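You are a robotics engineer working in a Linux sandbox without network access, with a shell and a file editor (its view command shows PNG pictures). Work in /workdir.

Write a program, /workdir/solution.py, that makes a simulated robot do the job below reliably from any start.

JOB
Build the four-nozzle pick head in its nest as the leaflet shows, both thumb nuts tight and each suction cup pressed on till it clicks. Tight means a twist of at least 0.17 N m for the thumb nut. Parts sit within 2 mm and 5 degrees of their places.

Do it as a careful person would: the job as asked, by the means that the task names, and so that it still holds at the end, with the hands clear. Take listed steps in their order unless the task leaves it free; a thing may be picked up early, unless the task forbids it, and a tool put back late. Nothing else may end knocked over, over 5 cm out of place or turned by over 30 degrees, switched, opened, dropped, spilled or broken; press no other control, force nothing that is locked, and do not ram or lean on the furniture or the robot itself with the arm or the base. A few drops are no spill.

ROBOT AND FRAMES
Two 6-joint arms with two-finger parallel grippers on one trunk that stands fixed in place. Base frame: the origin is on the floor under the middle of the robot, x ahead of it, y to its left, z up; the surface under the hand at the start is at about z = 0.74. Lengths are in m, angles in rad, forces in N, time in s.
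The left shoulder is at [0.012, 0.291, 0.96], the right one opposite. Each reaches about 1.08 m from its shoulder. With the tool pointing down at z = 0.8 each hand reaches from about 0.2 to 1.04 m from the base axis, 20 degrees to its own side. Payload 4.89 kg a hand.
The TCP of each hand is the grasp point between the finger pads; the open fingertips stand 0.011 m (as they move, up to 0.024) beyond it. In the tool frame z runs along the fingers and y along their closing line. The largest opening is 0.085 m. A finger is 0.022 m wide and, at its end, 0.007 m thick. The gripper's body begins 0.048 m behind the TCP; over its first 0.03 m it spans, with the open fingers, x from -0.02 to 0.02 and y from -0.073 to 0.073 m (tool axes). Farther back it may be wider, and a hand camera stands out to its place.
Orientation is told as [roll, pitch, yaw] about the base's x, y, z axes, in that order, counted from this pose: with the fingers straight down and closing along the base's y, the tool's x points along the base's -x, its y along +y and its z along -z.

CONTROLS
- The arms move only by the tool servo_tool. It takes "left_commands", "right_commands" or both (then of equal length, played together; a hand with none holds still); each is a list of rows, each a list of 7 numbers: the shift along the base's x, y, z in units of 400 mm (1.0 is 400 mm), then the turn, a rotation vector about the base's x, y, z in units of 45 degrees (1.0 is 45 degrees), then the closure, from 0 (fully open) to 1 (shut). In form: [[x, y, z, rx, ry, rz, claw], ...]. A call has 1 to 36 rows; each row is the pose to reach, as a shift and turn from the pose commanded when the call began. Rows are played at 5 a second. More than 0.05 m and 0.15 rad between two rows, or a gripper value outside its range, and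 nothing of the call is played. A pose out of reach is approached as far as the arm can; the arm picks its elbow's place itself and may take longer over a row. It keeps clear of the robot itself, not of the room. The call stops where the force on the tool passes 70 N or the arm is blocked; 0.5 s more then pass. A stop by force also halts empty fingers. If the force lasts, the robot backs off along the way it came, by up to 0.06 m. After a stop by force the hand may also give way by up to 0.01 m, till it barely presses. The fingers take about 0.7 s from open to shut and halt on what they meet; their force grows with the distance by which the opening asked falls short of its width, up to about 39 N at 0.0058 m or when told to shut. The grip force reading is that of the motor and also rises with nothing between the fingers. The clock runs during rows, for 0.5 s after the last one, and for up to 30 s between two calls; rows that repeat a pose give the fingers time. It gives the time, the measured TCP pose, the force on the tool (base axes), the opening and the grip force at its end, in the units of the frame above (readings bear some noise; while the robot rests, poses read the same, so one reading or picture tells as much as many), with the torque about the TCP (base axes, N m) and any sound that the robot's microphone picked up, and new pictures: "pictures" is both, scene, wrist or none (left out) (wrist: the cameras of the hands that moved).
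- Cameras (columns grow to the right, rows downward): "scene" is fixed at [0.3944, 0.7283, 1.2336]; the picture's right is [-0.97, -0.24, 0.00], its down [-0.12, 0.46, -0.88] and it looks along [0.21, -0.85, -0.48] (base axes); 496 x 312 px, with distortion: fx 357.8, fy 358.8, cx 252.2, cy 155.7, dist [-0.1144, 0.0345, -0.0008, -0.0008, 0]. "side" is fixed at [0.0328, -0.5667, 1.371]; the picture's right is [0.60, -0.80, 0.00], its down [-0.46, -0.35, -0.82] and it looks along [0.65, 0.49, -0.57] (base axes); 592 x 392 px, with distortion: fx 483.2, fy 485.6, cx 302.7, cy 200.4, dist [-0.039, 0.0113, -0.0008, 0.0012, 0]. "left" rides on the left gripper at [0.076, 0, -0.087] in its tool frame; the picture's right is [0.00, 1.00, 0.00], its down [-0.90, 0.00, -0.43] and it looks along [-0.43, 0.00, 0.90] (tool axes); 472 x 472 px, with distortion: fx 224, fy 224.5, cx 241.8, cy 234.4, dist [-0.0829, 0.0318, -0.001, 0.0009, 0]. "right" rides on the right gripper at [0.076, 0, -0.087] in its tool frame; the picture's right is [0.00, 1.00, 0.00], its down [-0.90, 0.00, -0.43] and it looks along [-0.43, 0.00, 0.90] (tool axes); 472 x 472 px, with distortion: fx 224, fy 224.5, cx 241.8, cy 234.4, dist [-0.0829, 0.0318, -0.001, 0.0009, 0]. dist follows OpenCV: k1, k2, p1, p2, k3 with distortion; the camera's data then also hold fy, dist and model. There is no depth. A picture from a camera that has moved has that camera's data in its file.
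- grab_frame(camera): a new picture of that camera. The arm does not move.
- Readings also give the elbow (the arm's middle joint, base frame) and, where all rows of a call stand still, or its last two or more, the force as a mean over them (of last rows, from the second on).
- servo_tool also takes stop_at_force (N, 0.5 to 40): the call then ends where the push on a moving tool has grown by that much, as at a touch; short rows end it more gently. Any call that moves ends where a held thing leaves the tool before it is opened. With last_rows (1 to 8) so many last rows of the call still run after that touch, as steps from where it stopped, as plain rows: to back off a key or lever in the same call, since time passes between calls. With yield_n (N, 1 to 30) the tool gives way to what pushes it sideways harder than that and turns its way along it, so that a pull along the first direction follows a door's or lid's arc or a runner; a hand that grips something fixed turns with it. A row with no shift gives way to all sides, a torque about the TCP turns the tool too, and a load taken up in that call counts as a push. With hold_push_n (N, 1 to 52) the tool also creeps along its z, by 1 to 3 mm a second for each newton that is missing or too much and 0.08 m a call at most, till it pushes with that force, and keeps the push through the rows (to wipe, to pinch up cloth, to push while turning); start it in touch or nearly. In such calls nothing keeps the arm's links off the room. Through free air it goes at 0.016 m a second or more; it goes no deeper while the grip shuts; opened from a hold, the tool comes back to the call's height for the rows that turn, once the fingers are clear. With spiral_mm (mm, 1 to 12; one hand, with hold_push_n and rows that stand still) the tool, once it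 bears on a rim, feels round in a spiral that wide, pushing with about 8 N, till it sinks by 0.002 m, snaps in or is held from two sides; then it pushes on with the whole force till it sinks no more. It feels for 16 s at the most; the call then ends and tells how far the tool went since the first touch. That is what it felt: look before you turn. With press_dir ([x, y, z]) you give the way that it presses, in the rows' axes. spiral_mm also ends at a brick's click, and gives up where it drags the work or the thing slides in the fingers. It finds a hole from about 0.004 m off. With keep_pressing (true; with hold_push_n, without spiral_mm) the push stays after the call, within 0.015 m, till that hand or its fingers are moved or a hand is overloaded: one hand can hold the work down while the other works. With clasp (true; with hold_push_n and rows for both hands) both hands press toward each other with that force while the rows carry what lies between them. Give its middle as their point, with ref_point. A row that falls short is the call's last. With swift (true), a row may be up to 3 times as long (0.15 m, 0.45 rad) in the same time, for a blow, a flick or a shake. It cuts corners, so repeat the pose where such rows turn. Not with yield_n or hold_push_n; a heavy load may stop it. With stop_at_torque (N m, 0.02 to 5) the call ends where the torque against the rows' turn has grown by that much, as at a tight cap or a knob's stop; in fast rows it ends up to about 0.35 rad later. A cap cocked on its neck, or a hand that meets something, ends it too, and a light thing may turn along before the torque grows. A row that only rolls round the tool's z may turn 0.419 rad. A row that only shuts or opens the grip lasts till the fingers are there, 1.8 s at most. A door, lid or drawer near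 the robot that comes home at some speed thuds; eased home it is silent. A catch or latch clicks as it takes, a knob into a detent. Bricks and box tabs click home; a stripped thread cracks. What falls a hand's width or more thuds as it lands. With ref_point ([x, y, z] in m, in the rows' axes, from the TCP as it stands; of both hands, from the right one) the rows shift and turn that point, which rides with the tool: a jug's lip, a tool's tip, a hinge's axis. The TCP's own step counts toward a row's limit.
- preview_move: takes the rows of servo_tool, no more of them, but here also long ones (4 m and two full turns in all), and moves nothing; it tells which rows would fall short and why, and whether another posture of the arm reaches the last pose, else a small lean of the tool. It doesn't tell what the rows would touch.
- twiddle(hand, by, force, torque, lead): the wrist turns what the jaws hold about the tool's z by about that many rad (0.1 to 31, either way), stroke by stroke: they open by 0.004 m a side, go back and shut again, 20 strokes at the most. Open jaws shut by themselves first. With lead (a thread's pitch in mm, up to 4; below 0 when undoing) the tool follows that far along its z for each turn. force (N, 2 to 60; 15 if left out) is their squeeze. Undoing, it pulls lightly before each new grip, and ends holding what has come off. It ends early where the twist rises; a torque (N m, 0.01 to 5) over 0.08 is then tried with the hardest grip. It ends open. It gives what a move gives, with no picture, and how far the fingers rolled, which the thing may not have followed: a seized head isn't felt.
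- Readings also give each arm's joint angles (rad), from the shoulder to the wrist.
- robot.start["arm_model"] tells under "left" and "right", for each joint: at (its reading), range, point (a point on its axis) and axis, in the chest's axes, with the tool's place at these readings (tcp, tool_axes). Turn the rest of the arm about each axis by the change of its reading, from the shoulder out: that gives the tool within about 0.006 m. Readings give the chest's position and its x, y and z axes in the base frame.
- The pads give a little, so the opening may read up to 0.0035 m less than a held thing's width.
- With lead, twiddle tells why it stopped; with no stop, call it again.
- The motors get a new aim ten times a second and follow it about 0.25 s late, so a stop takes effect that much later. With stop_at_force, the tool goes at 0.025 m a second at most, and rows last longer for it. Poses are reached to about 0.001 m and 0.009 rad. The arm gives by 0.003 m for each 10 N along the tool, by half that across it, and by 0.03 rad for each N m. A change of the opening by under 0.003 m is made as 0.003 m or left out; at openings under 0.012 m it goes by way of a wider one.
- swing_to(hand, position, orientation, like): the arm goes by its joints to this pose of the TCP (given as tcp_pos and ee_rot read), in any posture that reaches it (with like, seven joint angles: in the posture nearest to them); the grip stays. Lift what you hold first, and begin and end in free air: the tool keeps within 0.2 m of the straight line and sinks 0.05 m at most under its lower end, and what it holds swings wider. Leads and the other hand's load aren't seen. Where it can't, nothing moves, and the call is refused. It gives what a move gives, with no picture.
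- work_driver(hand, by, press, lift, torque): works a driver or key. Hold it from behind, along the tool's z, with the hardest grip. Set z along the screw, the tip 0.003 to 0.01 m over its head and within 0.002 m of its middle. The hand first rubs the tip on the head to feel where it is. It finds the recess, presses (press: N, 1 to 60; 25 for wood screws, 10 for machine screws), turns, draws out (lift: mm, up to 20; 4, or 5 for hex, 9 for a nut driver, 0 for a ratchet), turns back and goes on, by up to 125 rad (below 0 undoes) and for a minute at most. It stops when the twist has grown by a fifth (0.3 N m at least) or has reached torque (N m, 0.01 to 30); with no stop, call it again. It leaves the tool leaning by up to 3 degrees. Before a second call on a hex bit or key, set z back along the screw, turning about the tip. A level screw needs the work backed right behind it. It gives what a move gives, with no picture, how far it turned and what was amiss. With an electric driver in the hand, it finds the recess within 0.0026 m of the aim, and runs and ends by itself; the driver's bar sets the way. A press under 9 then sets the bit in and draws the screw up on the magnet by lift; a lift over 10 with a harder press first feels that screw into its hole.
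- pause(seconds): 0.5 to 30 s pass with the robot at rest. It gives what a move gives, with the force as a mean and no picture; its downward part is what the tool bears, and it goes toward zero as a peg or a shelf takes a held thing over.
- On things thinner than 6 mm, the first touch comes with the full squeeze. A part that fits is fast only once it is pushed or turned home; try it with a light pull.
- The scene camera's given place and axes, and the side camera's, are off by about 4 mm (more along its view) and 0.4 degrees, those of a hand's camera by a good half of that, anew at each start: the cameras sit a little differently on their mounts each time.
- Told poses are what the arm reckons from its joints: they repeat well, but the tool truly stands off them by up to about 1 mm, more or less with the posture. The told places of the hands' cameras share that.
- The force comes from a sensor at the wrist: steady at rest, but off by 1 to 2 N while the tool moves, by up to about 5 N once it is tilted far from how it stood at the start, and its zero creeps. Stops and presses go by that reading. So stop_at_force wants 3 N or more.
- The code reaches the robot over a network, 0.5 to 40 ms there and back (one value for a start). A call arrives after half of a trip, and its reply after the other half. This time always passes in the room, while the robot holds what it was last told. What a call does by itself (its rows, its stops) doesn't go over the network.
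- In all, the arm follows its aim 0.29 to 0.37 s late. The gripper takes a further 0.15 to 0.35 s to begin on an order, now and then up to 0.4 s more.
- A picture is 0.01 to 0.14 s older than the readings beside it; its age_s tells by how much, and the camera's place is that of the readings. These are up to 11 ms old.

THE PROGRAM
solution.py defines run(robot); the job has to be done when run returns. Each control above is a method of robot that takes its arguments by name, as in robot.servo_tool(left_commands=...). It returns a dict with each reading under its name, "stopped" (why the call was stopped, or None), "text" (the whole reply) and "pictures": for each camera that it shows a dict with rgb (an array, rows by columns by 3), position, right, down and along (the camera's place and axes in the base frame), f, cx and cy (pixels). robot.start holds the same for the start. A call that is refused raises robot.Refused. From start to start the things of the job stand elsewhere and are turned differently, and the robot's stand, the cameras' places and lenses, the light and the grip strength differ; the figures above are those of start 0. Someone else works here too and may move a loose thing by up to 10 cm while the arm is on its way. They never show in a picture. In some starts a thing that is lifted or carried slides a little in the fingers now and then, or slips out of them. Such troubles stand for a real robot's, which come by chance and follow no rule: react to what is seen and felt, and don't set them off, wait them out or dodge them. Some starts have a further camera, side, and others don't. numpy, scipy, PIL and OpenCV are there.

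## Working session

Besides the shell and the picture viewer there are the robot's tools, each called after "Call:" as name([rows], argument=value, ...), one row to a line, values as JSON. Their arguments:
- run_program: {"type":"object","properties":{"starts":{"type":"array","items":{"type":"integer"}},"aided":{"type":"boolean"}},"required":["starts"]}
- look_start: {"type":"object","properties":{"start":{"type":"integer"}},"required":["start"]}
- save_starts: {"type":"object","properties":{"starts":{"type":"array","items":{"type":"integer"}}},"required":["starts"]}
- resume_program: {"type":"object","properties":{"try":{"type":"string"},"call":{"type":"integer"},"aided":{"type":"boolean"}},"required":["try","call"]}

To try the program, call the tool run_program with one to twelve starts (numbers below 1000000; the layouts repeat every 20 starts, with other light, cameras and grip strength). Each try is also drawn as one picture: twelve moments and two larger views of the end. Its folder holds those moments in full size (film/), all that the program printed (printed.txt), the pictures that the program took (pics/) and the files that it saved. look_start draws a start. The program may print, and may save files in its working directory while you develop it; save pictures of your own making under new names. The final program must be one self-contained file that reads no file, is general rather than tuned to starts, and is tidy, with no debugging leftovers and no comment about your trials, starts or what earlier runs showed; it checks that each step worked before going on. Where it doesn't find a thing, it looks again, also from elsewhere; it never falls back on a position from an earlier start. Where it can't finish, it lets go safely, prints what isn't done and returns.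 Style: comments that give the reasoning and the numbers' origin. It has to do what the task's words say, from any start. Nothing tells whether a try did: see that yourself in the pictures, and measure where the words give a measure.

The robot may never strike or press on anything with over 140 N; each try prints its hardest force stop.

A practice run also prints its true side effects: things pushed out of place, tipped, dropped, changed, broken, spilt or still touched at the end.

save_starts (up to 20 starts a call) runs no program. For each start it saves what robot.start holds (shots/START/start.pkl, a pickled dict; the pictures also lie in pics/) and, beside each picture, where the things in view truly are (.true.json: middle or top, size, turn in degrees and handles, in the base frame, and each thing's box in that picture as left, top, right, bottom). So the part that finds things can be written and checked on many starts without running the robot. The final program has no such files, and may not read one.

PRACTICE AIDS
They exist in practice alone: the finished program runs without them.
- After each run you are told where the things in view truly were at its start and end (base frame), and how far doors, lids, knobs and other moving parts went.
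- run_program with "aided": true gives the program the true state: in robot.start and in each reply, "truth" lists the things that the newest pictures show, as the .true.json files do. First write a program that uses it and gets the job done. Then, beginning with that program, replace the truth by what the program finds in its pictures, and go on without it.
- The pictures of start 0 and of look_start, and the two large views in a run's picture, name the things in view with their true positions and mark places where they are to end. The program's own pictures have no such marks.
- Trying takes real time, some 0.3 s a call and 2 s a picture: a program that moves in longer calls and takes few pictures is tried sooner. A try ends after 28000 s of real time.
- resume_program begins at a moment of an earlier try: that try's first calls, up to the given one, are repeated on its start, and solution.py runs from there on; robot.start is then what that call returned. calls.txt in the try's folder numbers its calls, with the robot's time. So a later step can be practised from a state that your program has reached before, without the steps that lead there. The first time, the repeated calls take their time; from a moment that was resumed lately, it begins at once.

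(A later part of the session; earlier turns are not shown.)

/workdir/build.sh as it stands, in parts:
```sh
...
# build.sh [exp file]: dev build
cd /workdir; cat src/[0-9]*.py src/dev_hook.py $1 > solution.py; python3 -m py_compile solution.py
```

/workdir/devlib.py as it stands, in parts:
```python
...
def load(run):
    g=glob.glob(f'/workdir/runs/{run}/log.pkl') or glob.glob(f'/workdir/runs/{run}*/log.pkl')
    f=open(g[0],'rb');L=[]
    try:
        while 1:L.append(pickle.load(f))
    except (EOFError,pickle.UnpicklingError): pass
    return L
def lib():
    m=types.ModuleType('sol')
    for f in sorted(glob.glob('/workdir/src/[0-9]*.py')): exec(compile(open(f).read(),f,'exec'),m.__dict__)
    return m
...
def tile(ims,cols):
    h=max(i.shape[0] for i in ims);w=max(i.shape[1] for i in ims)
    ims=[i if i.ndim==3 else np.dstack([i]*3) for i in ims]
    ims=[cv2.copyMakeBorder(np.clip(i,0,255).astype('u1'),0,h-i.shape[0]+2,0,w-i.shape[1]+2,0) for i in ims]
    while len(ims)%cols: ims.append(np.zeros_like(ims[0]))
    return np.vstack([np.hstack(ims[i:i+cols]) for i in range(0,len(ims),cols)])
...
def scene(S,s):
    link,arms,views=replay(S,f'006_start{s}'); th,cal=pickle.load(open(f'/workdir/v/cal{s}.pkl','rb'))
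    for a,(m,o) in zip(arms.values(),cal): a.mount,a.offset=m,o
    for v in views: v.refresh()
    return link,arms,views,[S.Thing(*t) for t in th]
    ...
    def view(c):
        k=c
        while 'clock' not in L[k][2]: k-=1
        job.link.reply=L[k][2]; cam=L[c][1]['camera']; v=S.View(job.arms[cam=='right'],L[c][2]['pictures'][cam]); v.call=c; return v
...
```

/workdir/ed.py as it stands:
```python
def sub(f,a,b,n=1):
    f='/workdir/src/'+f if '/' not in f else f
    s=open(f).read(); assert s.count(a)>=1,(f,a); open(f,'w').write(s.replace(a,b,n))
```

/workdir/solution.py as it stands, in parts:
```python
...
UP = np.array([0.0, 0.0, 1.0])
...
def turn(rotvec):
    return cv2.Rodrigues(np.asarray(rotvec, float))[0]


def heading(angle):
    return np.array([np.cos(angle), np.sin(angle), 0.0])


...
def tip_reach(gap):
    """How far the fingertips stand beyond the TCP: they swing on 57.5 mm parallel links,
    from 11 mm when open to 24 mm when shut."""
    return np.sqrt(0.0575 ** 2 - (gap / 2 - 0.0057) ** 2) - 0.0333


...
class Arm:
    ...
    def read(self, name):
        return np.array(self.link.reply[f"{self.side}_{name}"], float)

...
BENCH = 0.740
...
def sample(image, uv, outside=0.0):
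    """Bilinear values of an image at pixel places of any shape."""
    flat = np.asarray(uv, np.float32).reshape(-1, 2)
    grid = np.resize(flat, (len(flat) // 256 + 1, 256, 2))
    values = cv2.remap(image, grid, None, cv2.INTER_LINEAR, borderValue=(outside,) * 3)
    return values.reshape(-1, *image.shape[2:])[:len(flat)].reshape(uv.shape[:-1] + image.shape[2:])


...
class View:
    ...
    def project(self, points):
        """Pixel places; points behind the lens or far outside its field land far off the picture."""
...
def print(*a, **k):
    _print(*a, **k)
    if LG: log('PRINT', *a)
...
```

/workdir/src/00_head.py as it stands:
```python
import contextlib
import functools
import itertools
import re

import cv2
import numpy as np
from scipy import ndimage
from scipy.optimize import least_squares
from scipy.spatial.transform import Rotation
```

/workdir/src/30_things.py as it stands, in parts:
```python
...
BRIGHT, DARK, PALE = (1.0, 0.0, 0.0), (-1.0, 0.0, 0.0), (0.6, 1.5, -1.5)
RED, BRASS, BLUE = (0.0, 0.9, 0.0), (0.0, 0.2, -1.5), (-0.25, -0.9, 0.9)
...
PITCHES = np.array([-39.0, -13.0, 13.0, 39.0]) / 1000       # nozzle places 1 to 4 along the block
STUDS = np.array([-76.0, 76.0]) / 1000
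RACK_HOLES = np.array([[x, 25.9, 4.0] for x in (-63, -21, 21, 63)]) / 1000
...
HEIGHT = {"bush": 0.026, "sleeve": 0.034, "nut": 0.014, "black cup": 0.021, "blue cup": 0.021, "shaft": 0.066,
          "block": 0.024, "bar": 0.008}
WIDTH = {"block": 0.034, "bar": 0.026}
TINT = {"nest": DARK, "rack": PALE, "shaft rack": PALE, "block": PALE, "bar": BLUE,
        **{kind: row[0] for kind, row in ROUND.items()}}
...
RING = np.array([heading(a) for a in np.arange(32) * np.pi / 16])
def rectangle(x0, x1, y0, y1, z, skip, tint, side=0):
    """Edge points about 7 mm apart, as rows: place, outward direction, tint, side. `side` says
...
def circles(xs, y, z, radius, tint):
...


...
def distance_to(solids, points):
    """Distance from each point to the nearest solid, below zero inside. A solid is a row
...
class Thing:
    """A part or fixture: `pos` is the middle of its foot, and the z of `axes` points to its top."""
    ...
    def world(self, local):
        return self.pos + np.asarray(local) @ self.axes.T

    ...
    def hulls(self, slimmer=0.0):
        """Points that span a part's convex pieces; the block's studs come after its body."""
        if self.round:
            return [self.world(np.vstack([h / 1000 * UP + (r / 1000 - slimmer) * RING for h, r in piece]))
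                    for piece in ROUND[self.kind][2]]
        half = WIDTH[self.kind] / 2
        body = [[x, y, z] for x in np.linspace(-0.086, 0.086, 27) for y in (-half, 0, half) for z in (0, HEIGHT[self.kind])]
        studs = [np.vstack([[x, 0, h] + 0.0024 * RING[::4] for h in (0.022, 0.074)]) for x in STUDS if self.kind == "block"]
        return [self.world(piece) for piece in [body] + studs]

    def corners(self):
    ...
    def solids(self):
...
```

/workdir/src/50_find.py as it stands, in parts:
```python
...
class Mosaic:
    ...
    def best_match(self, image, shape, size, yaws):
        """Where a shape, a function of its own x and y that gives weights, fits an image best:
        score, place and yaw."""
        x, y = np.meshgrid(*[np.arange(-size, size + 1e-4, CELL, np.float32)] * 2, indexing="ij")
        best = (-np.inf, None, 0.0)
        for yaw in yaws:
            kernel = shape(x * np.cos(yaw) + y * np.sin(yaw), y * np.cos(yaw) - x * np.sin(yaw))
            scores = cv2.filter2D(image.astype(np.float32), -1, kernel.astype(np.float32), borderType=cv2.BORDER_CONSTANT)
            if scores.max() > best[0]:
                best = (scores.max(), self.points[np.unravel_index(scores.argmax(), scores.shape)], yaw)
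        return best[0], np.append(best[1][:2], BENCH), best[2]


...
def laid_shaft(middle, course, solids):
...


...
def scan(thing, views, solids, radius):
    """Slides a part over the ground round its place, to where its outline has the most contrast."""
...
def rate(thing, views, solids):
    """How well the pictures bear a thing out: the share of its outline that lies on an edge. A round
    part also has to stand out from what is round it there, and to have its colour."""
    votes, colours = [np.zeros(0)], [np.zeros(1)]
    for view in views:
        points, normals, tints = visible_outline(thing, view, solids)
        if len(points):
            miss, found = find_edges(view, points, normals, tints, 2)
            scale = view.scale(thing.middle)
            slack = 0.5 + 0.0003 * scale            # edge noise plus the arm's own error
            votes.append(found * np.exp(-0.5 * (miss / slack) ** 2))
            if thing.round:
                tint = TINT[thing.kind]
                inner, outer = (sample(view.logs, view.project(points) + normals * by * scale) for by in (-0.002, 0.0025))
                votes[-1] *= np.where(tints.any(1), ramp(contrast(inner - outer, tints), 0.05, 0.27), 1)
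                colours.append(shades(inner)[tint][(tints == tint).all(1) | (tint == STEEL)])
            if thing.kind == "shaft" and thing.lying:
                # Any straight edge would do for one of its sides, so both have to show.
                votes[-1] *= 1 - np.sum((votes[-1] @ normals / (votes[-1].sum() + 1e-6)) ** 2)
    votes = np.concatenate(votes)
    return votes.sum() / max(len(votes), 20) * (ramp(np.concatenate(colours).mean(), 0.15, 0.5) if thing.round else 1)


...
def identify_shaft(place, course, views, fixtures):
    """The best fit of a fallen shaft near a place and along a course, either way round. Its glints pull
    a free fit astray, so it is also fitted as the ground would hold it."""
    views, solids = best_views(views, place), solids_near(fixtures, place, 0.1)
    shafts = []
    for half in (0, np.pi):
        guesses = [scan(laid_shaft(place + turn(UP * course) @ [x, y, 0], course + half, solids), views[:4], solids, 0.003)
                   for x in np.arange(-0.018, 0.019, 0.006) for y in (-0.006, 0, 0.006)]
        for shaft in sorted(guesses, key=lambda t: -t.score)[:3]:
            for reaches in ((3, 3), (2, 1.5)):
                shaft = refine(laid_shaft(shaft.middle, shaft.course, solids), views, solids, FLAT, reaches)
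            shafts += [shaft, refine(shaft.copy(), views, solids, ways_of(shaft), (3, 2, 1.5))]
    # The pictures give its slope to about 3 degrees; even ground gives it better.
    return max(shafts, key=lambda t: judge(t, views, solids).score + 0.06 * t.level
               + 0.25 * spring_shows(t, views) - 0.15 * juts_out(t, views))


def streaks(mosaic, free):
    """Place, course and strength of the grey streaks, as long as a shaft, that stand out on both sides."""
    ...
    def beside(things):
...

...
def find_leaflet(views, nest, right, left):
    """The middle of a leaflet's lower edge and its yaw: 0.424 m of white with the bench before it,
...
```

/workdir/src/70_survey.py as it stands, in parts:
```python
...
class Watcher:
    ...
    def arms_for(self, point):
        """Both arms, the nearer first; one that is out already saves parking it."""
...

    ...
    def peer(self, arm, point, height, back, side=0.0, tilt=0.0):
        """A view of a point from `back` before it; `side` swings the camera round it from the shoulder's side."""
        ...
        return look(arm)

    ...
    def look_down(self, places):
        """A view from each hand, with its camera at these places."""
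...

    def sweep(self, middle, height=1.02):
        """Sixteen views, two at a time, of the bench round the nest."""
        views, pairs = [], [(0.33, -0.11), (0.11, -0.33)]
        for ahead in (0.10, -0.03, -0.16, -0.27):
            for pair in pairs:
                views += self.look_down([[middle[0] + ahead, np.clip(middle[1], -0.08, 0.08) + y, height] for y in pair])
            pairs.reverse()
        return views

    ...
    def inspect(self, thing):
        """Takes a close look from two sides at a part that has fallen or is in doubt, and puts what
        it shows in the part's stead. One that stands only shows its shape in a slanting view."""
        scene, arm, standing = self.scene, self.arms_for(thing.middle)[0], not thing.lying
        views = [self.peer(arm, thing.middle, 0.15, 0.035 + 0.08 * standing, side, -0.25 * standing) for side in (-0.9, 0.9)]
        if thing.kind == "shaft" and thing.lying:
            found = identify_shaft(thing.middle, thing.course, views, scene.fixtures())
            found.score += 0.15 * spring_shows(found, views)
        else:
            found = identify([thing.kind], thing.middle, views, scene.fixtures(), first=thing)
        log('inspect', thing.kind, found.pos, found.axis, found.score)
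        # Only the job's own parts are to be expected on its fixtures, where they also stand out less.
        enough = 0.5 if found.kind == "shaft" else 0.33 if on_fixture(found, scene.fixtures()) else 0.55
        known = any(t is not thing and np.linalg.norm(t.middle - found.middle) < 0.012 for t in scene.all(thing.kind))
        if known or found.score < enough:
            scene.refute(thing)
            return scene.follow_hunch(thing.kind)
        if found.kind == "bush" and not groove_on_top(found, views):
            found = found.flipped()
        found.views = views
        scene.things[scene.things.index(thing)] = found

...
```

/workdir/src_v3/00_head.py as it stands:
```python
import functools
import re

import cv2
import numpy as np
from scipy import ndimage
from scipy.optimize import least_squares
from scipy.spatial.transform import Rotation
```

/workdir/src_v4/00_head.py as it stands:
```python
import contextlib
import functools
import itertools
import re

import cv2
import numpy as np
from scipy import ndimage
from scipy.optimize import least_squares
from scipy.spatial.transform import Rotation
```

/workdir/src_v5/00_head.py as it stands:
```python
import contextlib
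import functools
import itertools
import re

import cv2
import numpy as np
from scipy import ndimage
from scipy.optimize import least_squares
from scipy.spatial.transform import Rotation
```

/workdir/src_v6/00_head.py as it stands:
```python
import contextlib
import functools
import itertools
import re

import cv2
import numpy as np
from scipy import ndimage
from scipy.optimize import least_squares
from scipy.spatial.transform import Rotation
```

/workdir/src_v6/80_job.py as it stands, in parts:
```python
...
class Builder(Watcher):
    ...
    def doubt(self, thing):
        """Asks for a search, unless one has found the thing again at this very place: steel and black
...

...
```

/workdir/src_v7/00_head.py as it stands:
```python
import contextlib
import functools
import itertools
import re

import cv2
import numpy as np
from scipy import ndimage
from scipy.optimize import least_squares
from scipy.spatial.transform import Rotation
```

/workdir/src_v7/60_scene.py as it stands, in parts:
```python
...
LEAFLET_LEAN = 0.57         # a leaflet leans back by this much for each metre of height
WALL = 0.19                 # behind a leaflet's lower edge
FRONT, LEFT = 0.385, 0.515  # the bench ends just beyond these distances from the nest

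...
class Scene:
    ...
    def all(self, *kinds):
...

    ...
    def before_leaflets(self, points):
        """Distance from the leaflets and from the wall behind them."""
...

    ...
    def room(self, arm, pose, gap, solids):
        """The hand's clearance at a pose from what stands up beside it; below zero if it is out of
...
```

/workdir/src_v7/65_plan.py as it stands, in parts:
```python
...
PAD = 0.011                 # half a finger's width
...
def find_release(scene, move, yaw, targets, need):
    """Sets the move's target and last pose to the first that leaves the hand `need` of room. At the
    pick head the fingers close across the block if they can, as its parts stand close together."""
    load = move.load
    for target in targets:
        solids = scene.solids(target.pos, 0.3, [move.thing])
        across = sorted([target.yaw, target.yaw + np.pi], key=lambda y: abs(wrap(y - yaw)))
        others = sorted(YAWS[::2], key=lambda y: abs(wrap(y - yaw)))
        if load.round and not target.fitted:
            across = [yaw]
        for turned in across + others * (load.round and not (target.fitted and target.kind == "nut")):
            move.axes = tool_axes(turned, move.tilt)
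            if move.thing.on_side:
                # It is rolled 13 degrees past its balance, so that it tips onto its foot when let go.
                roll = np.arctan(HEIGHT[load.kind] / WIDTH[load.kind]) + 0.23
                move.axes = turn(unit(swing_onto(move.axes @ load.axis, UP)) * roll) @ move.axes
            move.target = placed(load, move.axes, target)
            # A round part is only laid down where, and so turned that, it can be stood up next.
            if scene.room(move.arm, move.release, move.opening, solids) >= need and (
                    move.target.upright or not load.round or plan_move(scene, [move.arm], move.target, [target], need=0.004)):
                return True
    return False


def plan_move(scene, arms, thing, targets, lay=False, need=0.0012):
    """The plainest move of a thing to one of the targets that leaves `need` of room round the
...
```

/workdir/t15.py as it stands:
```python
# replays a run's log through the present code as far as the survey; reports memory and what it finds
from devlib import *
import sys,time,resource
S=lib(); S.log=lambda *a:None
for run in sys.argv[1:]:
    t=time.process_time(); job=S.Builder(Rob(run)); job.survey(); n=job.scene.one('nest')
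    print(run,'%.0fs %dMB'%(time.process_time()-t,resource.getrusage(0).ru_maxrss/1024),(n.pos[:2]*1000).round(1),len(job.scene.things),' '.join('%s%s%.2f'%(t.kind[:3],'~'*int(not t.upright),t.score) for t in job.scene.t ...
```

```bash
cd /workdir; for d in runs/029_*; do echo $d; cut -c1-170 $d/dev.txt | grep -v "follow\|seated\|stock\|grip" | tail -42; done
```

```text
runs/029_start4028
#67 63s hover block left [0.467 -0.306 0] 0.964
#71 63s tap [0.187 -0.283 0] [0 -0.5 -3.4] stopped in row 1 (left hand): touch
#74 63s ==== STEP 1 bush 74
#77 63s hover bush left [-0.023 -0.173 0] 0.888
#77 63s groove [0 0 1] True 1
#81 63s tap [-0.009 -0.088 11.8] [-0.8 -0.7 -0.3] stopped in row 1 (left hand): touch
#82 63s tap [-0.109 -0.388 -0.2] [-1.3 -0.4 0.3] stopped in row 4 (left hand): touch
#85 63s ==== STEP 2 bush 85
#88 63s hover bush left [-0.478 -0.43 0] 0.887
#88 63s groove [0 0 1] True 1
#92 63s tap [0.141 -0.04 -0.1] [0.4 -0.3 0.2] stopped in row 1 (left hand): touch
#95 64s ==== STEP 3 bush 95
#98 64s hover bush left [-0.092 -0.288 0] 0.897
#98 64s groove [0 0 1] True 1
#102 64s tap [-0.327 0.204 0.1] [-0.1 -1 1] stopped in row 1 (left hand): touch
#105 64s ==== STEP 4 bush 105
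#109 65s inspect bush [0.53 0.15 0.747] [-0.191 0.981 -0.027] 0.915
#109 65s groove [-0.191 0.981 -0.027] True 2
#109 65s ASIDE bush [0.525 0.176 0.746] [0.191 -0.981 0.027] -> [0.4 0.225 0.74] [0 -0 1]
#112 66s hover bush left [-0.073 0.017 0] 0.393
#117 66s tap [0.271 -0.283 0.338] [-0.1 -1.9 0.5] stopped in row 1 (left hand): touch
#120 66s placed bush [0.4 0.227 0.74] 0.867
#123 66s hover bush left [0.133 0.114 0] 0.851
#123 66s groove [0 -0 1] False 1
#128 67s inspect bush [0.4 0.227 0.74] [0 -0 1] 0.89
#128 67s groove [0 -0 1] False 2
#128 67s PRINT the bush may stand on its head; trying again
#128 67s ASIDE bush [0.4 0.227 0.766] [-0 0 -1] -> [0.394 0.214 0.748] [0.5 0.866 -0]
#131 67s hover bush left [0.212 0.094 0] 0.653
#136 67s tap [0.018 0.443 0.34] [-1.8 0 -1.1] stopped in row 1 (left hand): touch
#139 67s placed bush [0.393 0.215 0.748] 0.762
#144 68s inspect bush [0.394 0.214 0.748] [0.499 0.866 -0.022] 0.934
#144 68s groove [0.499 0.866 -0.022] True 2
#144 68s ASIDE bush [0.394 0.214 0.748] [0.499 0.866 -0.022] -> [0.4 0.225 0.74] [-0 0 1]
#147 69s hover bush left [0.074 0.045 0] 0.895
#152 69s tap [0.05 -0.008 1.031] [-2.3 -0.6 -1.4] stopped in row 1 (left hand): touch
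#155 69s placed bush [0.401 0.226 0.74] 0.945
#158 69s hover bush left [-0.746 -0.939 0] 0.735
#158 69s groove [-0 0 1] True 1
#162 69s tap [0.047 0.034 0.1] [0 -0.4 1] stopped in row 1 (left hand): touch
#167 69s PRINT The pick head is built.
#167 69s cpu 69
runs/029_start4066
#94 159s ==== STEP 1 bush 94
#97 159s hover bush right [0.594 -0.071 0] 0.9
#97 159s groove [0 0 1] True 1
#101 159s tap [0.216 0.249 0] [0.5 0.4 2.5] stopped in row 1 (right hand): touch
#104 159s ==== STEP 2 bush 104
#107 159s hover bush right [0.355 -0.413 0] 0.889
#107 159s groove [0 0 1] True 1
#111 160s tap [0.18 -0.174 -0.3] [0.6 0.1 2] stopped in row 1 (right hand): touch
#114 160s ==== STEP 3 bush 114
#118 160s hover bush left [-0.287 0.564 0] 0.901
#118 160s groove [0 0 1] True 1
#122 160s tap [-0.191 -0.048 11.8] [0.2 -0.7 -0.2] stopped in row 1 (left hand): touch
#123 160s tap [0.209 0.252 12.2] [0.1 -0.3 0.4] stopped in row 4 (left hand): touch
#124 160s tap [1.109 -0.448 12.9] [-1.2 -0.3 0.8] stopped in row 4 (left hand): touch
#125 160s tap [-0.591 -0.048 -0.2] [-0.5 -0.3 1.1] stopped in row 4 (left hand): touch
#128 160s ==== STEP 4 bush 128
#133 161s inspect bush [0.557 0.097 0.748] [0.997 0.06 0.048] 0.902
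#133 161s groove [0.997 0.06 0.048] False 2
#133 162s ASIDE bush [0.557 0.097 0.748] [0.997 0.06 0.048] -> [0.445 0.095 0.74] [0 0 1]
#138 163s hover bush right [0.009 -0.182 0] 0.628
#143 163s tap [0.787 0.055 0.785] [0.1 1.6 2.1] stopped in row 1 (right hand): touch
#146 163s placed bush [0.446 0.095 0.74] 0.789
#151 164s hover bush right [0.318 -0.028 0] 0.882
#151 164s groove [0 0 1] False 1
#157 164s inspect bush [0.446 0.095 0.74] [0 0 1] 0.841
#157 164s groove [0 0 1] False 2
#157 164s PRINT the bush may stand on its head; trying again
#157 164s ASIDE bush [0.446 0.095 0.766] [-0 -0 -1] -> [0.458 0.095 0.748] [-1 0 -0]
#160 165s hover bush left [0.062 0.109 0] 0.858
#165 165s tap [-0.153 -0.108 -0.45] [-1.2 -0.3 -1.7] stopped in row 1 (left hand): touch
#168 165s placed bush [0.459 0.095 0.748] 0.847
#172 165s inspect bush [0.458 0.095 0.748] [-1 -0.006 -0.017] 0.927
#172 165s groove [-1 -0.006 -0.017] True 2
#172 165s ASIDE bush [0.458 0.095 0.748] [-1 -0.006 -0.017] -> [0.445 0.095 0.74] [-0 -0 1]
#175 166s hover bush left [0.102 0.073 0] 0.66
#180 166s tap [0.005 -0.125 0.167] [-2.5 0 -1.6] stopped in row 1 (left hand): touch
#183 166s placed bush [0.445 0.095 0.74] 0.684
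#186 166s hover bush left [-0.133 0.406 0] 0.832
#186 166s groove [-0 -0 1] True 1
#190 166s tap [0.091 0.112 -0] [0.2 -0.8 2.3] stopped in row 1 (left hand): touch
#195 167s PRINT The pick head is built.
#195 167s cpu 167
```

```bash
cd /workdir && cut -c1-200 runs/029_start4066/dev.txt | head -22; cut -c1-200 runs/029_start4028/dev.txt | head -12; cp -r src src_v8
```

```text
#49 56s ==== STEP 0 block 49
#49 56s stock nes 0.66 sha 0.83 rac 0.99 blo 0.95 bar 0.93 sha 0.77 sha 0.73 sha 0.72 sha 0.72 bla 0.97 bla 0.96 nut 0.93 blu 0.90 sle 0.90 sle 0.90 blu 0.88 bus 0.87 bus 0.87 bus 0.83 bus 0.79 nut 0.
#55 57s inspect nut [0.614 -0.089 0.75] [0 0 1] 0.533
#55 58s ASIDE nut [0.614 -0.089 0.75] [0 0 1] -> [0.445 -0.01 0.74] [0 0 1]
#58 58s hover nut right [0.06 0.128 0] 0.647
#60 58s grip nut [0.299 -0.158 -0.072] 24.8
#61 58s PRINT the right hand was stopped: stopped in row 6 (right hand): the held thing left the tool; the commanded pose is now the measured one; trying again
#74 158s inspect nut [0.605 -0.079 0.75] [0 0 1] 0.656
#74 158s ASIDE nut [0.605 -0.079 0.75] [0 0 1] -> [0.445 -0.01 0.74] [0 0 1]
#77 158s hover nut right [0.088 0.032 0] 0.537
#79 158s grip nut [-0.097 0.169 -0.172] 24.8
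#81 158s tap [0.219 -0.034 -0.1] [0.6 0.7 2] stopped in row 1 (right hand): touch
#84 158s placed nut [0.445 -0.01 0.74] 0.911
#87 159s hover block right [1.02 0.015 0] 0.948
#89 159s grip block [0.184 0.237 -0.125] 34
#91 159s tap [-0.026 0.03 0.1] [0.5 0.2 -1.1] stopped in row 1 (right hand): touch
#94 159s follow [0.274 0.096 0]
#94 159s seated block [0.96 0.66 0.43 0.26]
#94 159s ==== STEP 1 bush 94
#97 159s hover bush right [0.594 -0.071 0] 0.9
#97 159s groove [0 0 1] True 1
#99 159s grip bush [0.369 0.221 0.5] 15.9
#49 61s ==== STEP 0 block 49
#49 61s stock nes 0.68 rac 0.99 sha 0.91 blo 0.94 bar 0.86 sha 0.80 sha 0.73 sha 0.75 sha 0.73 bla 0.98 sle 0.93 sle 0.93 nut 0.92 blu 0.90 blu 0.89 bus 0.88 bla 0.88 bus 0.87 bus 0.84 bus 0.82 nut 0.
#54 62s inspect nut [0.657 0.044 0.75] [0 0 1] 0.691
#54 62s ASIDE nut [0.657 0.044 0.75] [0 0 1] -> [0.445 0.15 0.74] [0 0 1]
#57 62s hover nut left [-0.025 0.01 0] 0.497
#59 62s grip nut [-0.636 0.075 0.367] 24.9
#61 62s tap [-0.293 -0.379 -0.1] [-0.3 -0.2 0.4] stopped in row 1 (left hand): touch
#64 62s placed nut [0.445 0.15 0.74] 0.906
#67 63s hover block left [0.467 -0.306 0] 0.964
#69 63s grip block [0.263 0.425 -0.186] 33.9
#71 63s tap [0.187 -0.283 0] [0 -0.5 -3.4] stopped in row 1 (left hand): touch
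#74 63s follow [0.587 -0.202 0]
```

```bash
cd /workdir && python3 - <<'E'
p='src/00_head.py'; s=open(p).read()
if not s.startswith('"""'):
    s='''"""Builds the four-nozzle pick head in its nest.

The hand cameras survey the bench. Colour gives candidates for the parts, and fitting their outlines
to the pictures gives their places; the same fit on the flat things calibrates cameras and arms.

The parts then go in as the leaflet orders them: block, bushes, shafts, sleeves, bar, thumb nuts, cups.
Each is seen again just before it is taken, lowered by touch, and checked: by a picture, by the nut's
torque or by the cup's snap. A part that lies, has slipped or has been moved is searched for, stood up
on a free place if need be, and fitted from there.
"""

'''+s
    open(p,'w').write(s)
E
cat > final.py <<'E'
import glob,re
s=''.join(open(f).read() for f in sorted(glob.glob('/workdir/src/[0-9]*.py')))
s=''.join(l for l in s.splitlines(True) if not re.match(r'\s*log\(',l))
s=re.sub(r'\n{4,}','\n\n\n',s).rstrip()+'\n'
open('/workdir/solution.py','w').write(s); compile(s,'solution.py','exec')
print(len(s.splitlines()),'lines; longest',max(map(len,s.splitlines())))
E
python3 final.py; grep -n "[^.a-z_]log(" solution.py; python3 -m pyflakes solution.py 2>&1 | head; python3 -m pycodestyle --version 2>&1 | head -1; awk 'length>120{print FILENAME": "FNR": "length}' src/[0-9]*.py | wc -l
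python3 - <<'E'
import ast,re,collections
src=open('/workdir/solution.py').read(); t=ast.parse(src)
names=collections.Counter(re.findall(r'[A-Za-z_]\w*',src))
for n in ast.walk(t):
    if isinstance(n,(ast.FunctionDef,ast.ClassDef)) and names[n.name]<2: print('unused',n.name)
    if isinstance(n,ast.Name) and isinstance(n.ctx,ast.Store) and names[n.id]<2: print('unused',n.id,n.lineno)
    if isinstance(n,ast.Attribute) and isinstance(n.ctx,ast.Store) and names[n.attr]<2: print('unused attr',n.attr,n.lineno)
    if isinstance(n,ast.FunctionDef):
        used={x.id for x in ast.walk(n) if isinstance(x,ast.Name) and isinstance(x.ctx,ast.Load)}
        for a in n.args.args:
            if a.arg not in used and a.arg!='self': print('unused arg',n.name,a.arg)
        for x in ast.walk(n):
            if isinstance(x,ast.Name) and isinstance(x.ctx,ast.Store) and x.id not in used and x.id!='_': print('unused local',n.name,x.id)
E
awk 'length>120{print FILENAME": "FNR": "$0}' src/[0-9]*.py | grep -v "log(" | cut -c1-175
```

```text
2000 lines; longest 131
python3.13: No module named pyflakes
python3.13: No module named pycodestyle
26
src/30_things.py: 59:     "bar": rectangle(-86, 86, -13, 13, 8, 5, BLUE, 1) + circles(PITCHES, 0, 8, 4.3, DARK) + circles(STUDS, 0, 8, 3.3, DARK),
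src/30_things.py: 154:         body = [[x, y, z] for x in np.linspace(-0.086, 0.086, 27) for y in (-half, 0, half) for z in (0, HEIGHT[self.kind])]
src/30_things.py: 155:         studs = [np.vstack([[x, 0, h] + 0.0024 * RING[::4] for h in (0.022, 0.074)]) for x in STUDS if self.kind == "block"]
src/50_find.py: 32:             scores = cv2.filter2D(image.astype(np.float32), -1, kernel.astype(np.float32), borderType=cv2.BORDER_CONSTANT)
src/50_find.py: 118:     return Thing(thing.kind, np.append(weight[:2], needs[best].max()) + rotation @ (thing.pos - weight), rotation @ thing.axes)
src/50_find.py: 174:                 inner, outer = (sample(view.logs, view.project(points) + normals * by * scale) for by in (-0.002, 0.0025))
src/50_find.py: 257:         guesses = [scan(laid_shaft(place + turn(UP * course) @ [x, y, 0], course + half, solids), views[:4], solids, 0.003)
src/50_find.py: 324:     for place, course, strength in streaks(mosaic, beside([t for t in known if t not in fixtures])) if wanted["shaft"] else ():
src/60_scene.py: 73:         return np.minimum(np.where(np.minimum(face, side) > 0, np.hypot(face, side), np.maximum(face, side)), WALL - y).min(0)
src/60_scene.py: 85:         odd = (np.hypot(mosaic.logs[..., 1], mosaic.logs[..., 2]) > 0.15) & ~known & (self.before_leaflets(mosaic.points) > 0.012)
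src/60_scene.py: 89:         self.strange = np.column_stack([places[:, :2], np.zeros((len(tops), 3)), np.full(len(tops), 0.009), BENCH + tops])
src/60_scene.py: 112:         below, beside = (np.min(distance_to(solids[which], points[near]) - doubt[near], initial=1) for which in (under, ~under))
src/60_scene.py: 120:         lift = np.max(np.minimum((y + margin) / LEAFLET_LEAN, 0.29) - z, where=side < margin, initial=max(margin - z.min(), 0))
src/65_plan.py: 109:                     move.target.upright or not load.round or plan_move(scene, [move.arm], move.target, [target], need=0.004)):
src/65_plan.py: 132:                     cost = 3 * abs(tilt - over / 2) + 30 * lift - 400 * min(inside, 0.004) + 0.2 * turned + 20 * off_middle
src/65_plan.py: 177:             start = thing.middle + across * aside + way * (np.min(track @ way) - PAD - 0.004) + UP * (tip_reach(0) - 0.002)
src/65_plan.py: 187:     grid = np.stack(np.meshgrid(np.arange(0.40, nest[0] + 0.1, 0.015), nest[1] + np.arange(-0.25, 0.25, 0.015), [BENCH]), -1)
src/65_plan.py: 195:         merit = np.minimum(clear, 0.06) - 0.06 * np.linalg.norm(grid - thing.middle, axis=1) - np.maximum(far - 0.72, 0) / 4
src/70_survey.py: 67:                 views += self.look_down([[middle[0] + ahead, np.clip(middle[1], -0.08, 0.08) + y, height] for y in pair])
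src/70_survey.py: 81:         scene.things, scene.leaflets = [nest], [find_leaflet(views, nest, *limits) for limits in ((-0.4, 0.4), (-1.0, -0.42))]
src/70_survey.py: 137:         holes = [Thing("shaft", rack.world(hole), racked=True) for rack in self.scene.all("shaft rack") for hole in RACK_HOLES]
src/70_survey.py: 142:         others = [t for t in self.scene.things if t.kind != thing.kind or np.linalg.norm(t.middle - thing.middle) > 0.006]
src/70_survey.py: 158:         views = [self.peer(arm, thing.middle, 0.15, 0.035 + 0.08 * standing, side, -0.25 * standing) for side in (-0.9, 0.9)]
src/70_survey.py: 180:         views = [self.peer(arm, place + 0.07 * heading(angle), 0.25, 0.03) for angle in np.pi * np.array([0.25, 0.75, 1.25, 1.75])]
src/80_job.py: 240:                 move = plan_move(self.scene, self.arms_for((2 * thing.middle + targets[0].pos) / 3), thing, targets, lay, need)
```

```bash
cd /workdir && cat > e2.py <<'E'
from ed import sub
sub('30_things.py','''    "bar": rectangle(-86, 86, -13, 13, 8, 5, BLUE, 1) + circles(PITCHES, 0, 8, 4.3, DARK) + circles(STUDS, 0, 8, 3.3, DARK),
''','''    "bar": rectangle(-86, 86, -13, 13, 8, 5, BLUE, 1) + circles(PITCHES, 0, 8, 4.3, DARK)
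    + circles(STUDS, 0, 8, 3.3, DARK),
''')
sub('30_things.py','''        half = WIDTH[self.kind] / 2
        body = [[x, y, z] for x in np.linspace(-0.086, 0.086, 27) for y in (-half, 0, half) for z in (0, HEIGHT[self.kind])]
        studs = [np.vstack([[x, 0, h] + 0.0024 * RING[::4] for h in (0.022, 0.074)]) for x in STUDS if self.kind == "block"]
        return [self.world(piece) for piece in [body] + studs]
''','''        half, top = WIDTH[self.kind] / 2, HEIGHT[self.kind]
        body = [[x, y, z] for x in np.linspace(-0.086, 0.086, 27) for y in (-half, 0, half) for z in (0, top)]
        studs = [np.vstack([[x, 0, h] + 0.0024 * RING[::4] for h in (0.022, 0.074)]) for x in STUDS]
        return [self.world(piece) for piece in [body] + studs * (self.kind == "block")]
''')
sub('50_find.py','''        best = (-np.inf, None, 0.0)
''','''        image, best = image.astype(np.float32), (-np.inf, None, 0.0)
''')
sub('50_find.py','''cv2.filter2D(image.astype(np.float32), -1, kernel''','''cv2.filter2D(image, -1, kernel''')
sub('50_find.py','''    return Thing(thing.kind, np.append(weight[:2], needs[best].max()) + rotation @ (thing.pos - weight), rotation @ thing.axes)
''','''    landed = np.append(weight[:2], needs[best].max())
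    return Thing(thing.kind, landed + rotation @ (thing.pos - weight), rotation @ thing.axes)
''')
sub('50_find.py','''                tint = TINT[thing.kind]
                inner, outer = (sample(view.logs, view.project(points) + normals * by * scale) for by in (-0.002, 0.0025))
''','''                tint, uv = TINT[thing.kind], view.project(points)
                inner, outer = (sample(view.logs, uv + normals * by * scale) for by in (-0.002, 0.0025))
''')
sub('50_find.py','''    shafts = []
    for half in (0, np.pi):
        guesses = [scan(laid_shaft(place + turn(UP * course) @ [x, y, 0], course + half, solids), views[:4], solids, 0.003)
                   for x in np.arange(-0.018, 0.019, 0.006) for y in (-0.006, 0, 0.006)]
''','''    spots = [place + turn(UP * course) @ [x, y, 0] for x in np.arange(-0.018, 0.019, 0.006) for y in (-0.006, 0, 0.006)]
    shafts = []
    for half in (0, np.pi):
        guesses = [scan(laid_shaft(spot, course + half, solids), views[:4], solids, 0.003) for spot in spots]
''')
sub('50_find.py','''    for place, course, strength in streaks(mosaic, beside([t for t in known if t not in fixtures])) if wanted["shaft"] else ():
''','''    lines = streaks(mosaic, beside([t for t in known if t not in fixtures])) if wanted["shaft"] else ()
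    for place, course, strength in lines:
''')
sub('60_scene.py','''        return np.minimum(np.where(np.minimum(face, side) > 0, np.hypot(face, side), np.maximum(face, side)), WALL - y).min(0)
''','''        distance = np.where(np.minimum(face, side) > 0, np.hypot(face, side), np.maximum(face, side))
        return np.minimum(distance, WALL - y).min(0)
''')
sub('60_scene.py','''        odd = (np.hypot(mosaic.logs[..., 1], mosaic.logs[..., 2]) > 0.15) & ~known & (self.before_leaflets(mosaic.points) > 0.012)
''','''        coloured = np.hypot(mosaic.logs[..., 1], mosaic.logs[..., 2]) > 0.15
        odd = coloured & ~known & (self.before_leaflets(mosaic.points) > 0.012)
''')
sub('60_scene.py','''        self.strange = np.column_stack([places[:, :2], np.zeros((len(tops), 3)), np.full(len(tops), 0.009), BENCH + tops])
''','''        self.strange = np.column_stack([places[:, :2], np.tile([0, 0, 0, 0.009], (len(tops), 1)), BENCH + tops])
''')
sub('60_scene.py','''        below, beside = (np.min(distance_to(solids[which], points[near]) - doubt[near], initial=1) for which in (under, ~under))
''','''        below, beside = (np.min(distance_to(solids[which], points[near]) - doubt[near], initial=1)
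                         for which in (under, ~under))
''')
sub('60_scene.py','''        lift = np.max(np.minimum((y + margin) / LEAFLET_LEAN, 0.29) - z, where=side < margin, initial=max(margin - z.min(), 0))
''','''        leaflet = np.minimum((y + margin) / LEAFLET_LEAN, LEAFLET_HEIGHT)
        lift = np.max(leaflet - z, where=side < margin, initial=max(margin - z.min(), 0))
''')
sub('60_scene.py','''WALL = 0.19                 # behind a leaflet's lower edge
''','''LEAFLET_HEIGHT = 0.29
WALL = 0.19                 # behind a leaflet's lower edge
''')
sub('65_plan.py','''            # A round part is only laid down where, and so turned that, it can be stood up next.
            if scene.room(move.arm, move.release, move.opening, solids) >= need and (
                    move.target.upright or not load.round or plan_move(scene, [move.arm], move.target, [target], need=0.004)):
                return True
''','''            if scene.room(move.arm, move.release, move.opening, solids) < need:
                continue
            # A round part is only laid down where, and so turned that, it can be stood up next.
            if move.target.upright or not load.round or plan_move(scene, [move.arm], move.target, [target], need=0.004):
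                return True
''')
sub('65_plan.py','''                    cost = 3 * abs(tilt - over / 2) + 30 * lift - 400 * min(inside, 0.004) + 0.2 * turned + 20 * off_middle
''','''                    # Best is a deep grip at the middle, with the lean shared between taking and leaving.
                    cost = (3 * abs(tilt - over / 2) + 30 * lift - 400 * min(inside, 0.004)
                            + 0.2 * turned + 20 * off_middle)
''')
sub('65_plan.py','''            start = thing.middle + across * aside + way * (np.min(track @ way) - PAD - 0.004) + UP * (tip_reach(0) - 0.002)
''','''            behind = np.min(track @ way) - PAD - 0.004
            start = thing.middle + across * aside + way * behind + UP * (tip_reach(0) - 0.002)
''')
sub('65_plan.py','''    grid = np.stack(np.meshgrid(np.arange(0.40, nest[0] + 0.1, 0.015), nest[1] + np.arange(-0.25, 0.25, 0.015), [BENCH]), -1)
    grid = grid.reshape(-1, 3)
''','''    xs, ys = np.arange(0.40, nest[0] + 0.1, 0.015), nest[1] + np.arange(-0.25, 0.25, 0.015)
    grid = np.stack(np.meshgrid(xs, ys, [BENCH]), -1).reshape(-1, 3)
''')
sub('65_plan.py','''        merit = np.minimum(clear, 0.06) - 0.06 * np.linalg.norm(grid - thing.middle, axis=1) - np.maximum(far - 0.72, 0) / 4
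''','''        # Room counts up to 60 mm; beyond 0.72 m from a shoulder the hand can't take every slant.
        merit = (np.minimum(clear, 0.06) - 0.06 * np.linalg.norm(grid - thing.middle, axis=1)
                 - np.maximum(far - 0.72, 0) / 4)
''')
sub('70_survey.py','''        views, pairs = [], [(0.33, -0.11), (0.11, -0.33)]
        for ahead in (0.10, -0.03, -0.16, -0.27):
            for pair in pairs:
                views += self.look_down([[middle[0] + ahead, np.clip(middle[1], -0.08, 0.08) + y, height] for y in pair])
''','''        views, pairs = [], [(0.33, -0.11), (0.11, -0.33)]       # 0.44 m keeps the arms well apart
        x, y = middle[0], np.clip(middle[1], -0.08, 0.08)
        for ahead in (0.10, -0.03, -0.16, -0.27):
            for pair in pairs:
                views += self.look_down([[x + ahead, y + aside, height] for aside in pair])
''')
sub('70_survey.py','''        scene.things, scene.leaflets = [nest], [find_leaflet(views, nest, *limits) for limits in ((-0.4, 0.4), (-1.0, -0.42))]
''','''        scene.leaflets = [find_leaflet(views, nest, *limits) for limits in ((-0.4, 0.4), (-1.0, -0.42))]
        scene.things = [nest]
''')
sub('70_survey.py','''        holes = [Thing("shaft", rack.world(hole), racked=True) for rack in self.scene.all("shaft rack") for hole in RACK_HOLES]
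        return [hole for hole in holes if all(np.linalg.norm(hole.pos - t.pos) > 0.01 for t in self.scene.all("shaft"))]
''','''        holes = [rack.world(hole) for rack in self.scene.all("shaft rack") for hole in RACK_HOLES]
        return [Thing("shaft", hole, racked=True) for hole in holes
                if all(np.linalg.norm(hole - t.pos) > 0.01 for t in self.scene.all("shaft"))]
''')
sub('70_survey.py','''        others = [t for t in self.scene.things if t.kind != thing.kind or np.linalg.norm(t.middle - thing.middle) > 0.006]
''','''        others = [t for t in self.scene.things
                  if t.kind != thing.kind or np.linalg.norm(t.middle - thing.middle) > 0.006]
''')
sub('70_survey.py','''        scene, arm, standing = self.scene, self.arms_for(thing.middle)[0], not thing.lying
        views = [self.peer(arm, thing.middle, 0.15, 0.035 + 0.08 * standing, side, -0.25 * standing) for side in (-0.9, 0.9)]
''','''        scene, arm = self.scene, self.arms_for(thing.middle)[0]
        back, tilt = (0.035, 0.0) if thing.lying else (0.115, -0.25)
        views = [self.peer(arm, thing.middle, 0.15, back, side, tilt) for side in (-0.9, 0.9)]
''')
sub('70_survey.py','''        views = [self.peer(arm, place + 0.07 * heading(angle), 0.25, 0.03) for angle in np.pi * np.array([0.25, 0.75, 1.25, 1.75])]
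''','''        views = [self.peer(arm, place + 0.07 * heading(angle), 0.25, 0.03) for angle in np.radians([45, 135, 225, 315])]
''')
sub('80_job.py','''                move = plan_move(self.scene, self.arms_for((2 * thing.middle + targets[0].pos) / 3), thing, targets, lay, need)
''','''                arms = self.arms_for((2 * thing.middle + targets[0].pos) / 3)
                move = plan_move(self.scene, arms, thing, targets, lay, need)
''')
E
python3 e2.py; python3 final.py; awk 'length>120{print FNR": "$0}' solution.py; cat t8.py | head -30
```

```text
2020 lines; longest 120
# offline planner test: walk through the job on the surveyed scenes with ideal execution
from devlib import *
import sys,time
S=lib(); S.log=lambda *a:None; S.keep=lambda j:0
for s in map(int,sys.argv[1:]):
    link,arms,views,known=scene(S,s); leaf=known.pop()
    job=S.Builder(link.robot); job.link=link; job.arms=list(arms.values()); sc=job.scene; sc.leaflets=[leaf,S.Thing("leaflet",[t for t in known if t.kind=="nest"][0].pos+[.19,-.72,0],S.turn(S.UP*-np.pi/2))]; sc.things=known
    x=known[0].pos[0]; job.area=np.array([x-0.38,-0.56]),np.array([x+0.24,0.52])
    t0=time.time(); job.take_stock(views,*job.area); sc.note_strangers(S.Mosaic(views,0.01,(x-0.38,-0.7),(x+0.3,0.6))); t1=time.time()
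    out=[]
    def insp(t): t.views=[1]
    def pick(m): sc.things.remove(m.thing)
    def deliver(m):
        m.target.score=1; sc.things.append(m.target); t1=np.degrees(np.arcsin(-m.grip[1][2,0])); t2=np.degrees(np.arcsin(-m.axes[2,0]))
        out.append('%s%s:%s%s%s'%('' if m.target.fitted else '*',m.thing.kind[:3],m.arm.side[0],'(%d>%d%s)'%(round(t1),round(t2),'' if m.target.upright else ' lay w%d'%(m.width*1000)) if abs(t1)+abs(t2)>1 or not m.target.upright else '','!' if m.opening-m.width<0.008 else ''))
    def search(*a): raise SystemExit('search '+str(out))
    job.inspect,job.pick,job.deliver,job.search,job.search_all=insp,pick,deliver,search,search
    try: r=[k for k,st in enumerate(S.STEPS) if not job.fit(*st)]
    except SystemExit as e: r=e
    print(s,len(sc.things),'%.0f+%.0fs'%(t1-t0,time.time()-t1),r,' '.join(out))
```

```bash
cd /workdir && wc -l solution.py && ls && python3 -m py_compile solution.py && timeout 500 python3 t15.py 028_start4006 2>&1 | tail -30
```

```text
2020 solution.py
__pycache__
build.sh
cases
devlib.py
dump.py
e1.py
e2.py
ed.py
exp1.py
exp10.py
exp11.py
exp12.py
exp13.py
exp2.py
exp3.py
exp4.py
exp5.py
exp6.py
exp7.py
exp8.py
exp9.py
expc.py
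final.py
main_dev.py
meas.py
mont.py
pc.py
pics
pv.py
runs
shots
solution.py
src
src_v1
src_v2
src_v3
src_v4
src_v5
src_v6
src_v7
src_v8
start0
t1.py
t10.py
t11.py
t12.py
t13.py
t14.py
t15.py
t16.py
t17.py
t18.py
t19.py
t2.py
t20.py
t21.py
t22.py
t23.py
t24.py
t25.py
t26.py
t27.py
t28.py
t29.py
t3.py
t30.py
t31.py
t32.py
t33.py
t34.py
t35.py
t36.py
t37.py
t38.py
t39.py
t4.py
t40.py
t41.py
t42.py
t43.py
t44.py
t45.py
t46.py
t47.py
t48.py
t49.py
t5.py
t50.py
t51.py
t52.py
t53.py
t54.py
t55.py
t56.py
t57.py
t58.py
t59.py
t6.py
t60.py
t61.py
t7.py
t8.py
t9.py
tx.py
v
028_start4006 56s 263MB [604.7 -59.9] 21 nes0.67 sha0.85 rac0.99 blo0.93 bar0.94 sha0.70 sha0.70 sha0.70 nut0.58
```

```bash
cd /workdir && cat t8.py && timeout 500 python3 t8.py 0 1 2>&1 | tail -30
```

```text
# offline planner test: walk through the job on the surveyed scenes with ideal execution
from devlib import *
import sys,time
S=lib(); S.log=lambda *a:None; S.keep=lambda j:0
for s in map(int,sys.argv[1:]):
    link,arms,views,known=scene(S,s); leaf=known.pop()
    job=S.Builder(link.robot); job.link=link; job.arms=list(arms.values()); sc=job.scene; sc.leaflets=[leaf,S.Thing("leaflet",[t for t in known if t.kind=="nest"][0].pos+[.19,-.72,0],S.turn(S.UP*-np.pi/2))]; sc.things=known
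    x=known[0].pos[0]; job.area=np.array([x-0.38,-0.56]),np.array([x+0.24,0.52])
    t0=time.time(); job.take_stock(views,*job.area); sc.note_strangers(S.Mosaic(views,0.01,(x-0.38,-0.7),(x+0.3,0.6))); t1=time.time()
    out=[]
    def insp(t): t.views=[1]
    def pick(m): sc.things.remove(m.thing)
    def deliver(m):
        m.target.score=1; sc.things.append(m.target); t1=np.degrees(np.arcsin(-m.grip[1][2,0])); t2=np.degrees(np.arcsin(-m.axes[2,0]))
        out.append('%s%s:%s%s%s'%('' if m.target.fitted else '*',m.thing.kind[:3],m.arm.side[0],'(%d>%d%s)'%(round(t1),round(t2),'' if m.target.upright else ' lay w%d'%(m.width*1000)) if abs(t1)+abs(t2)>1 or not m.target.upright else '','!' if m.opening-m.width<0.008 else ''))
    def search(*a): raise SystemExit('search '+str(out))
    job.inspect,job.pick,job.deliver,job.search,job.search_all=insp,pick,deliver,search,search
    try: r=[k for k,st in enumerate(S.STEPS) if not job.fit(*st)]
    except SystemExit as e: r=e
    print(s,len(sc.things),'%.0f+%.0fs'%(t1-t0,time.time()-t1),r,' '.join(out))
0 21 13+3s [] *bus:r(0>0 lay w26) *bus:l(-44>44) blo:r bus:r bus:l bus:l *bus:r(37>-53) bus:l sha:l sha:l sha:l sha:l sle:r sle:r bar:r nut:r nut:r bla:r bla:r blu:r blu:r!
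1 21 15+5s [] *bla:l blo:l bus:l bus:l *bus:l(-1>1 lay w16) *bus:l(-45>45) bus:l *bus:r(-45>45) bus:r sha:l sha:l sha:l sha:l sle:l sle:r bar:l nut:l nut:r bla:l bla:r blu:r *blu:r(1>-1 lay w16) *blu:r(-45>45) blu:r
```

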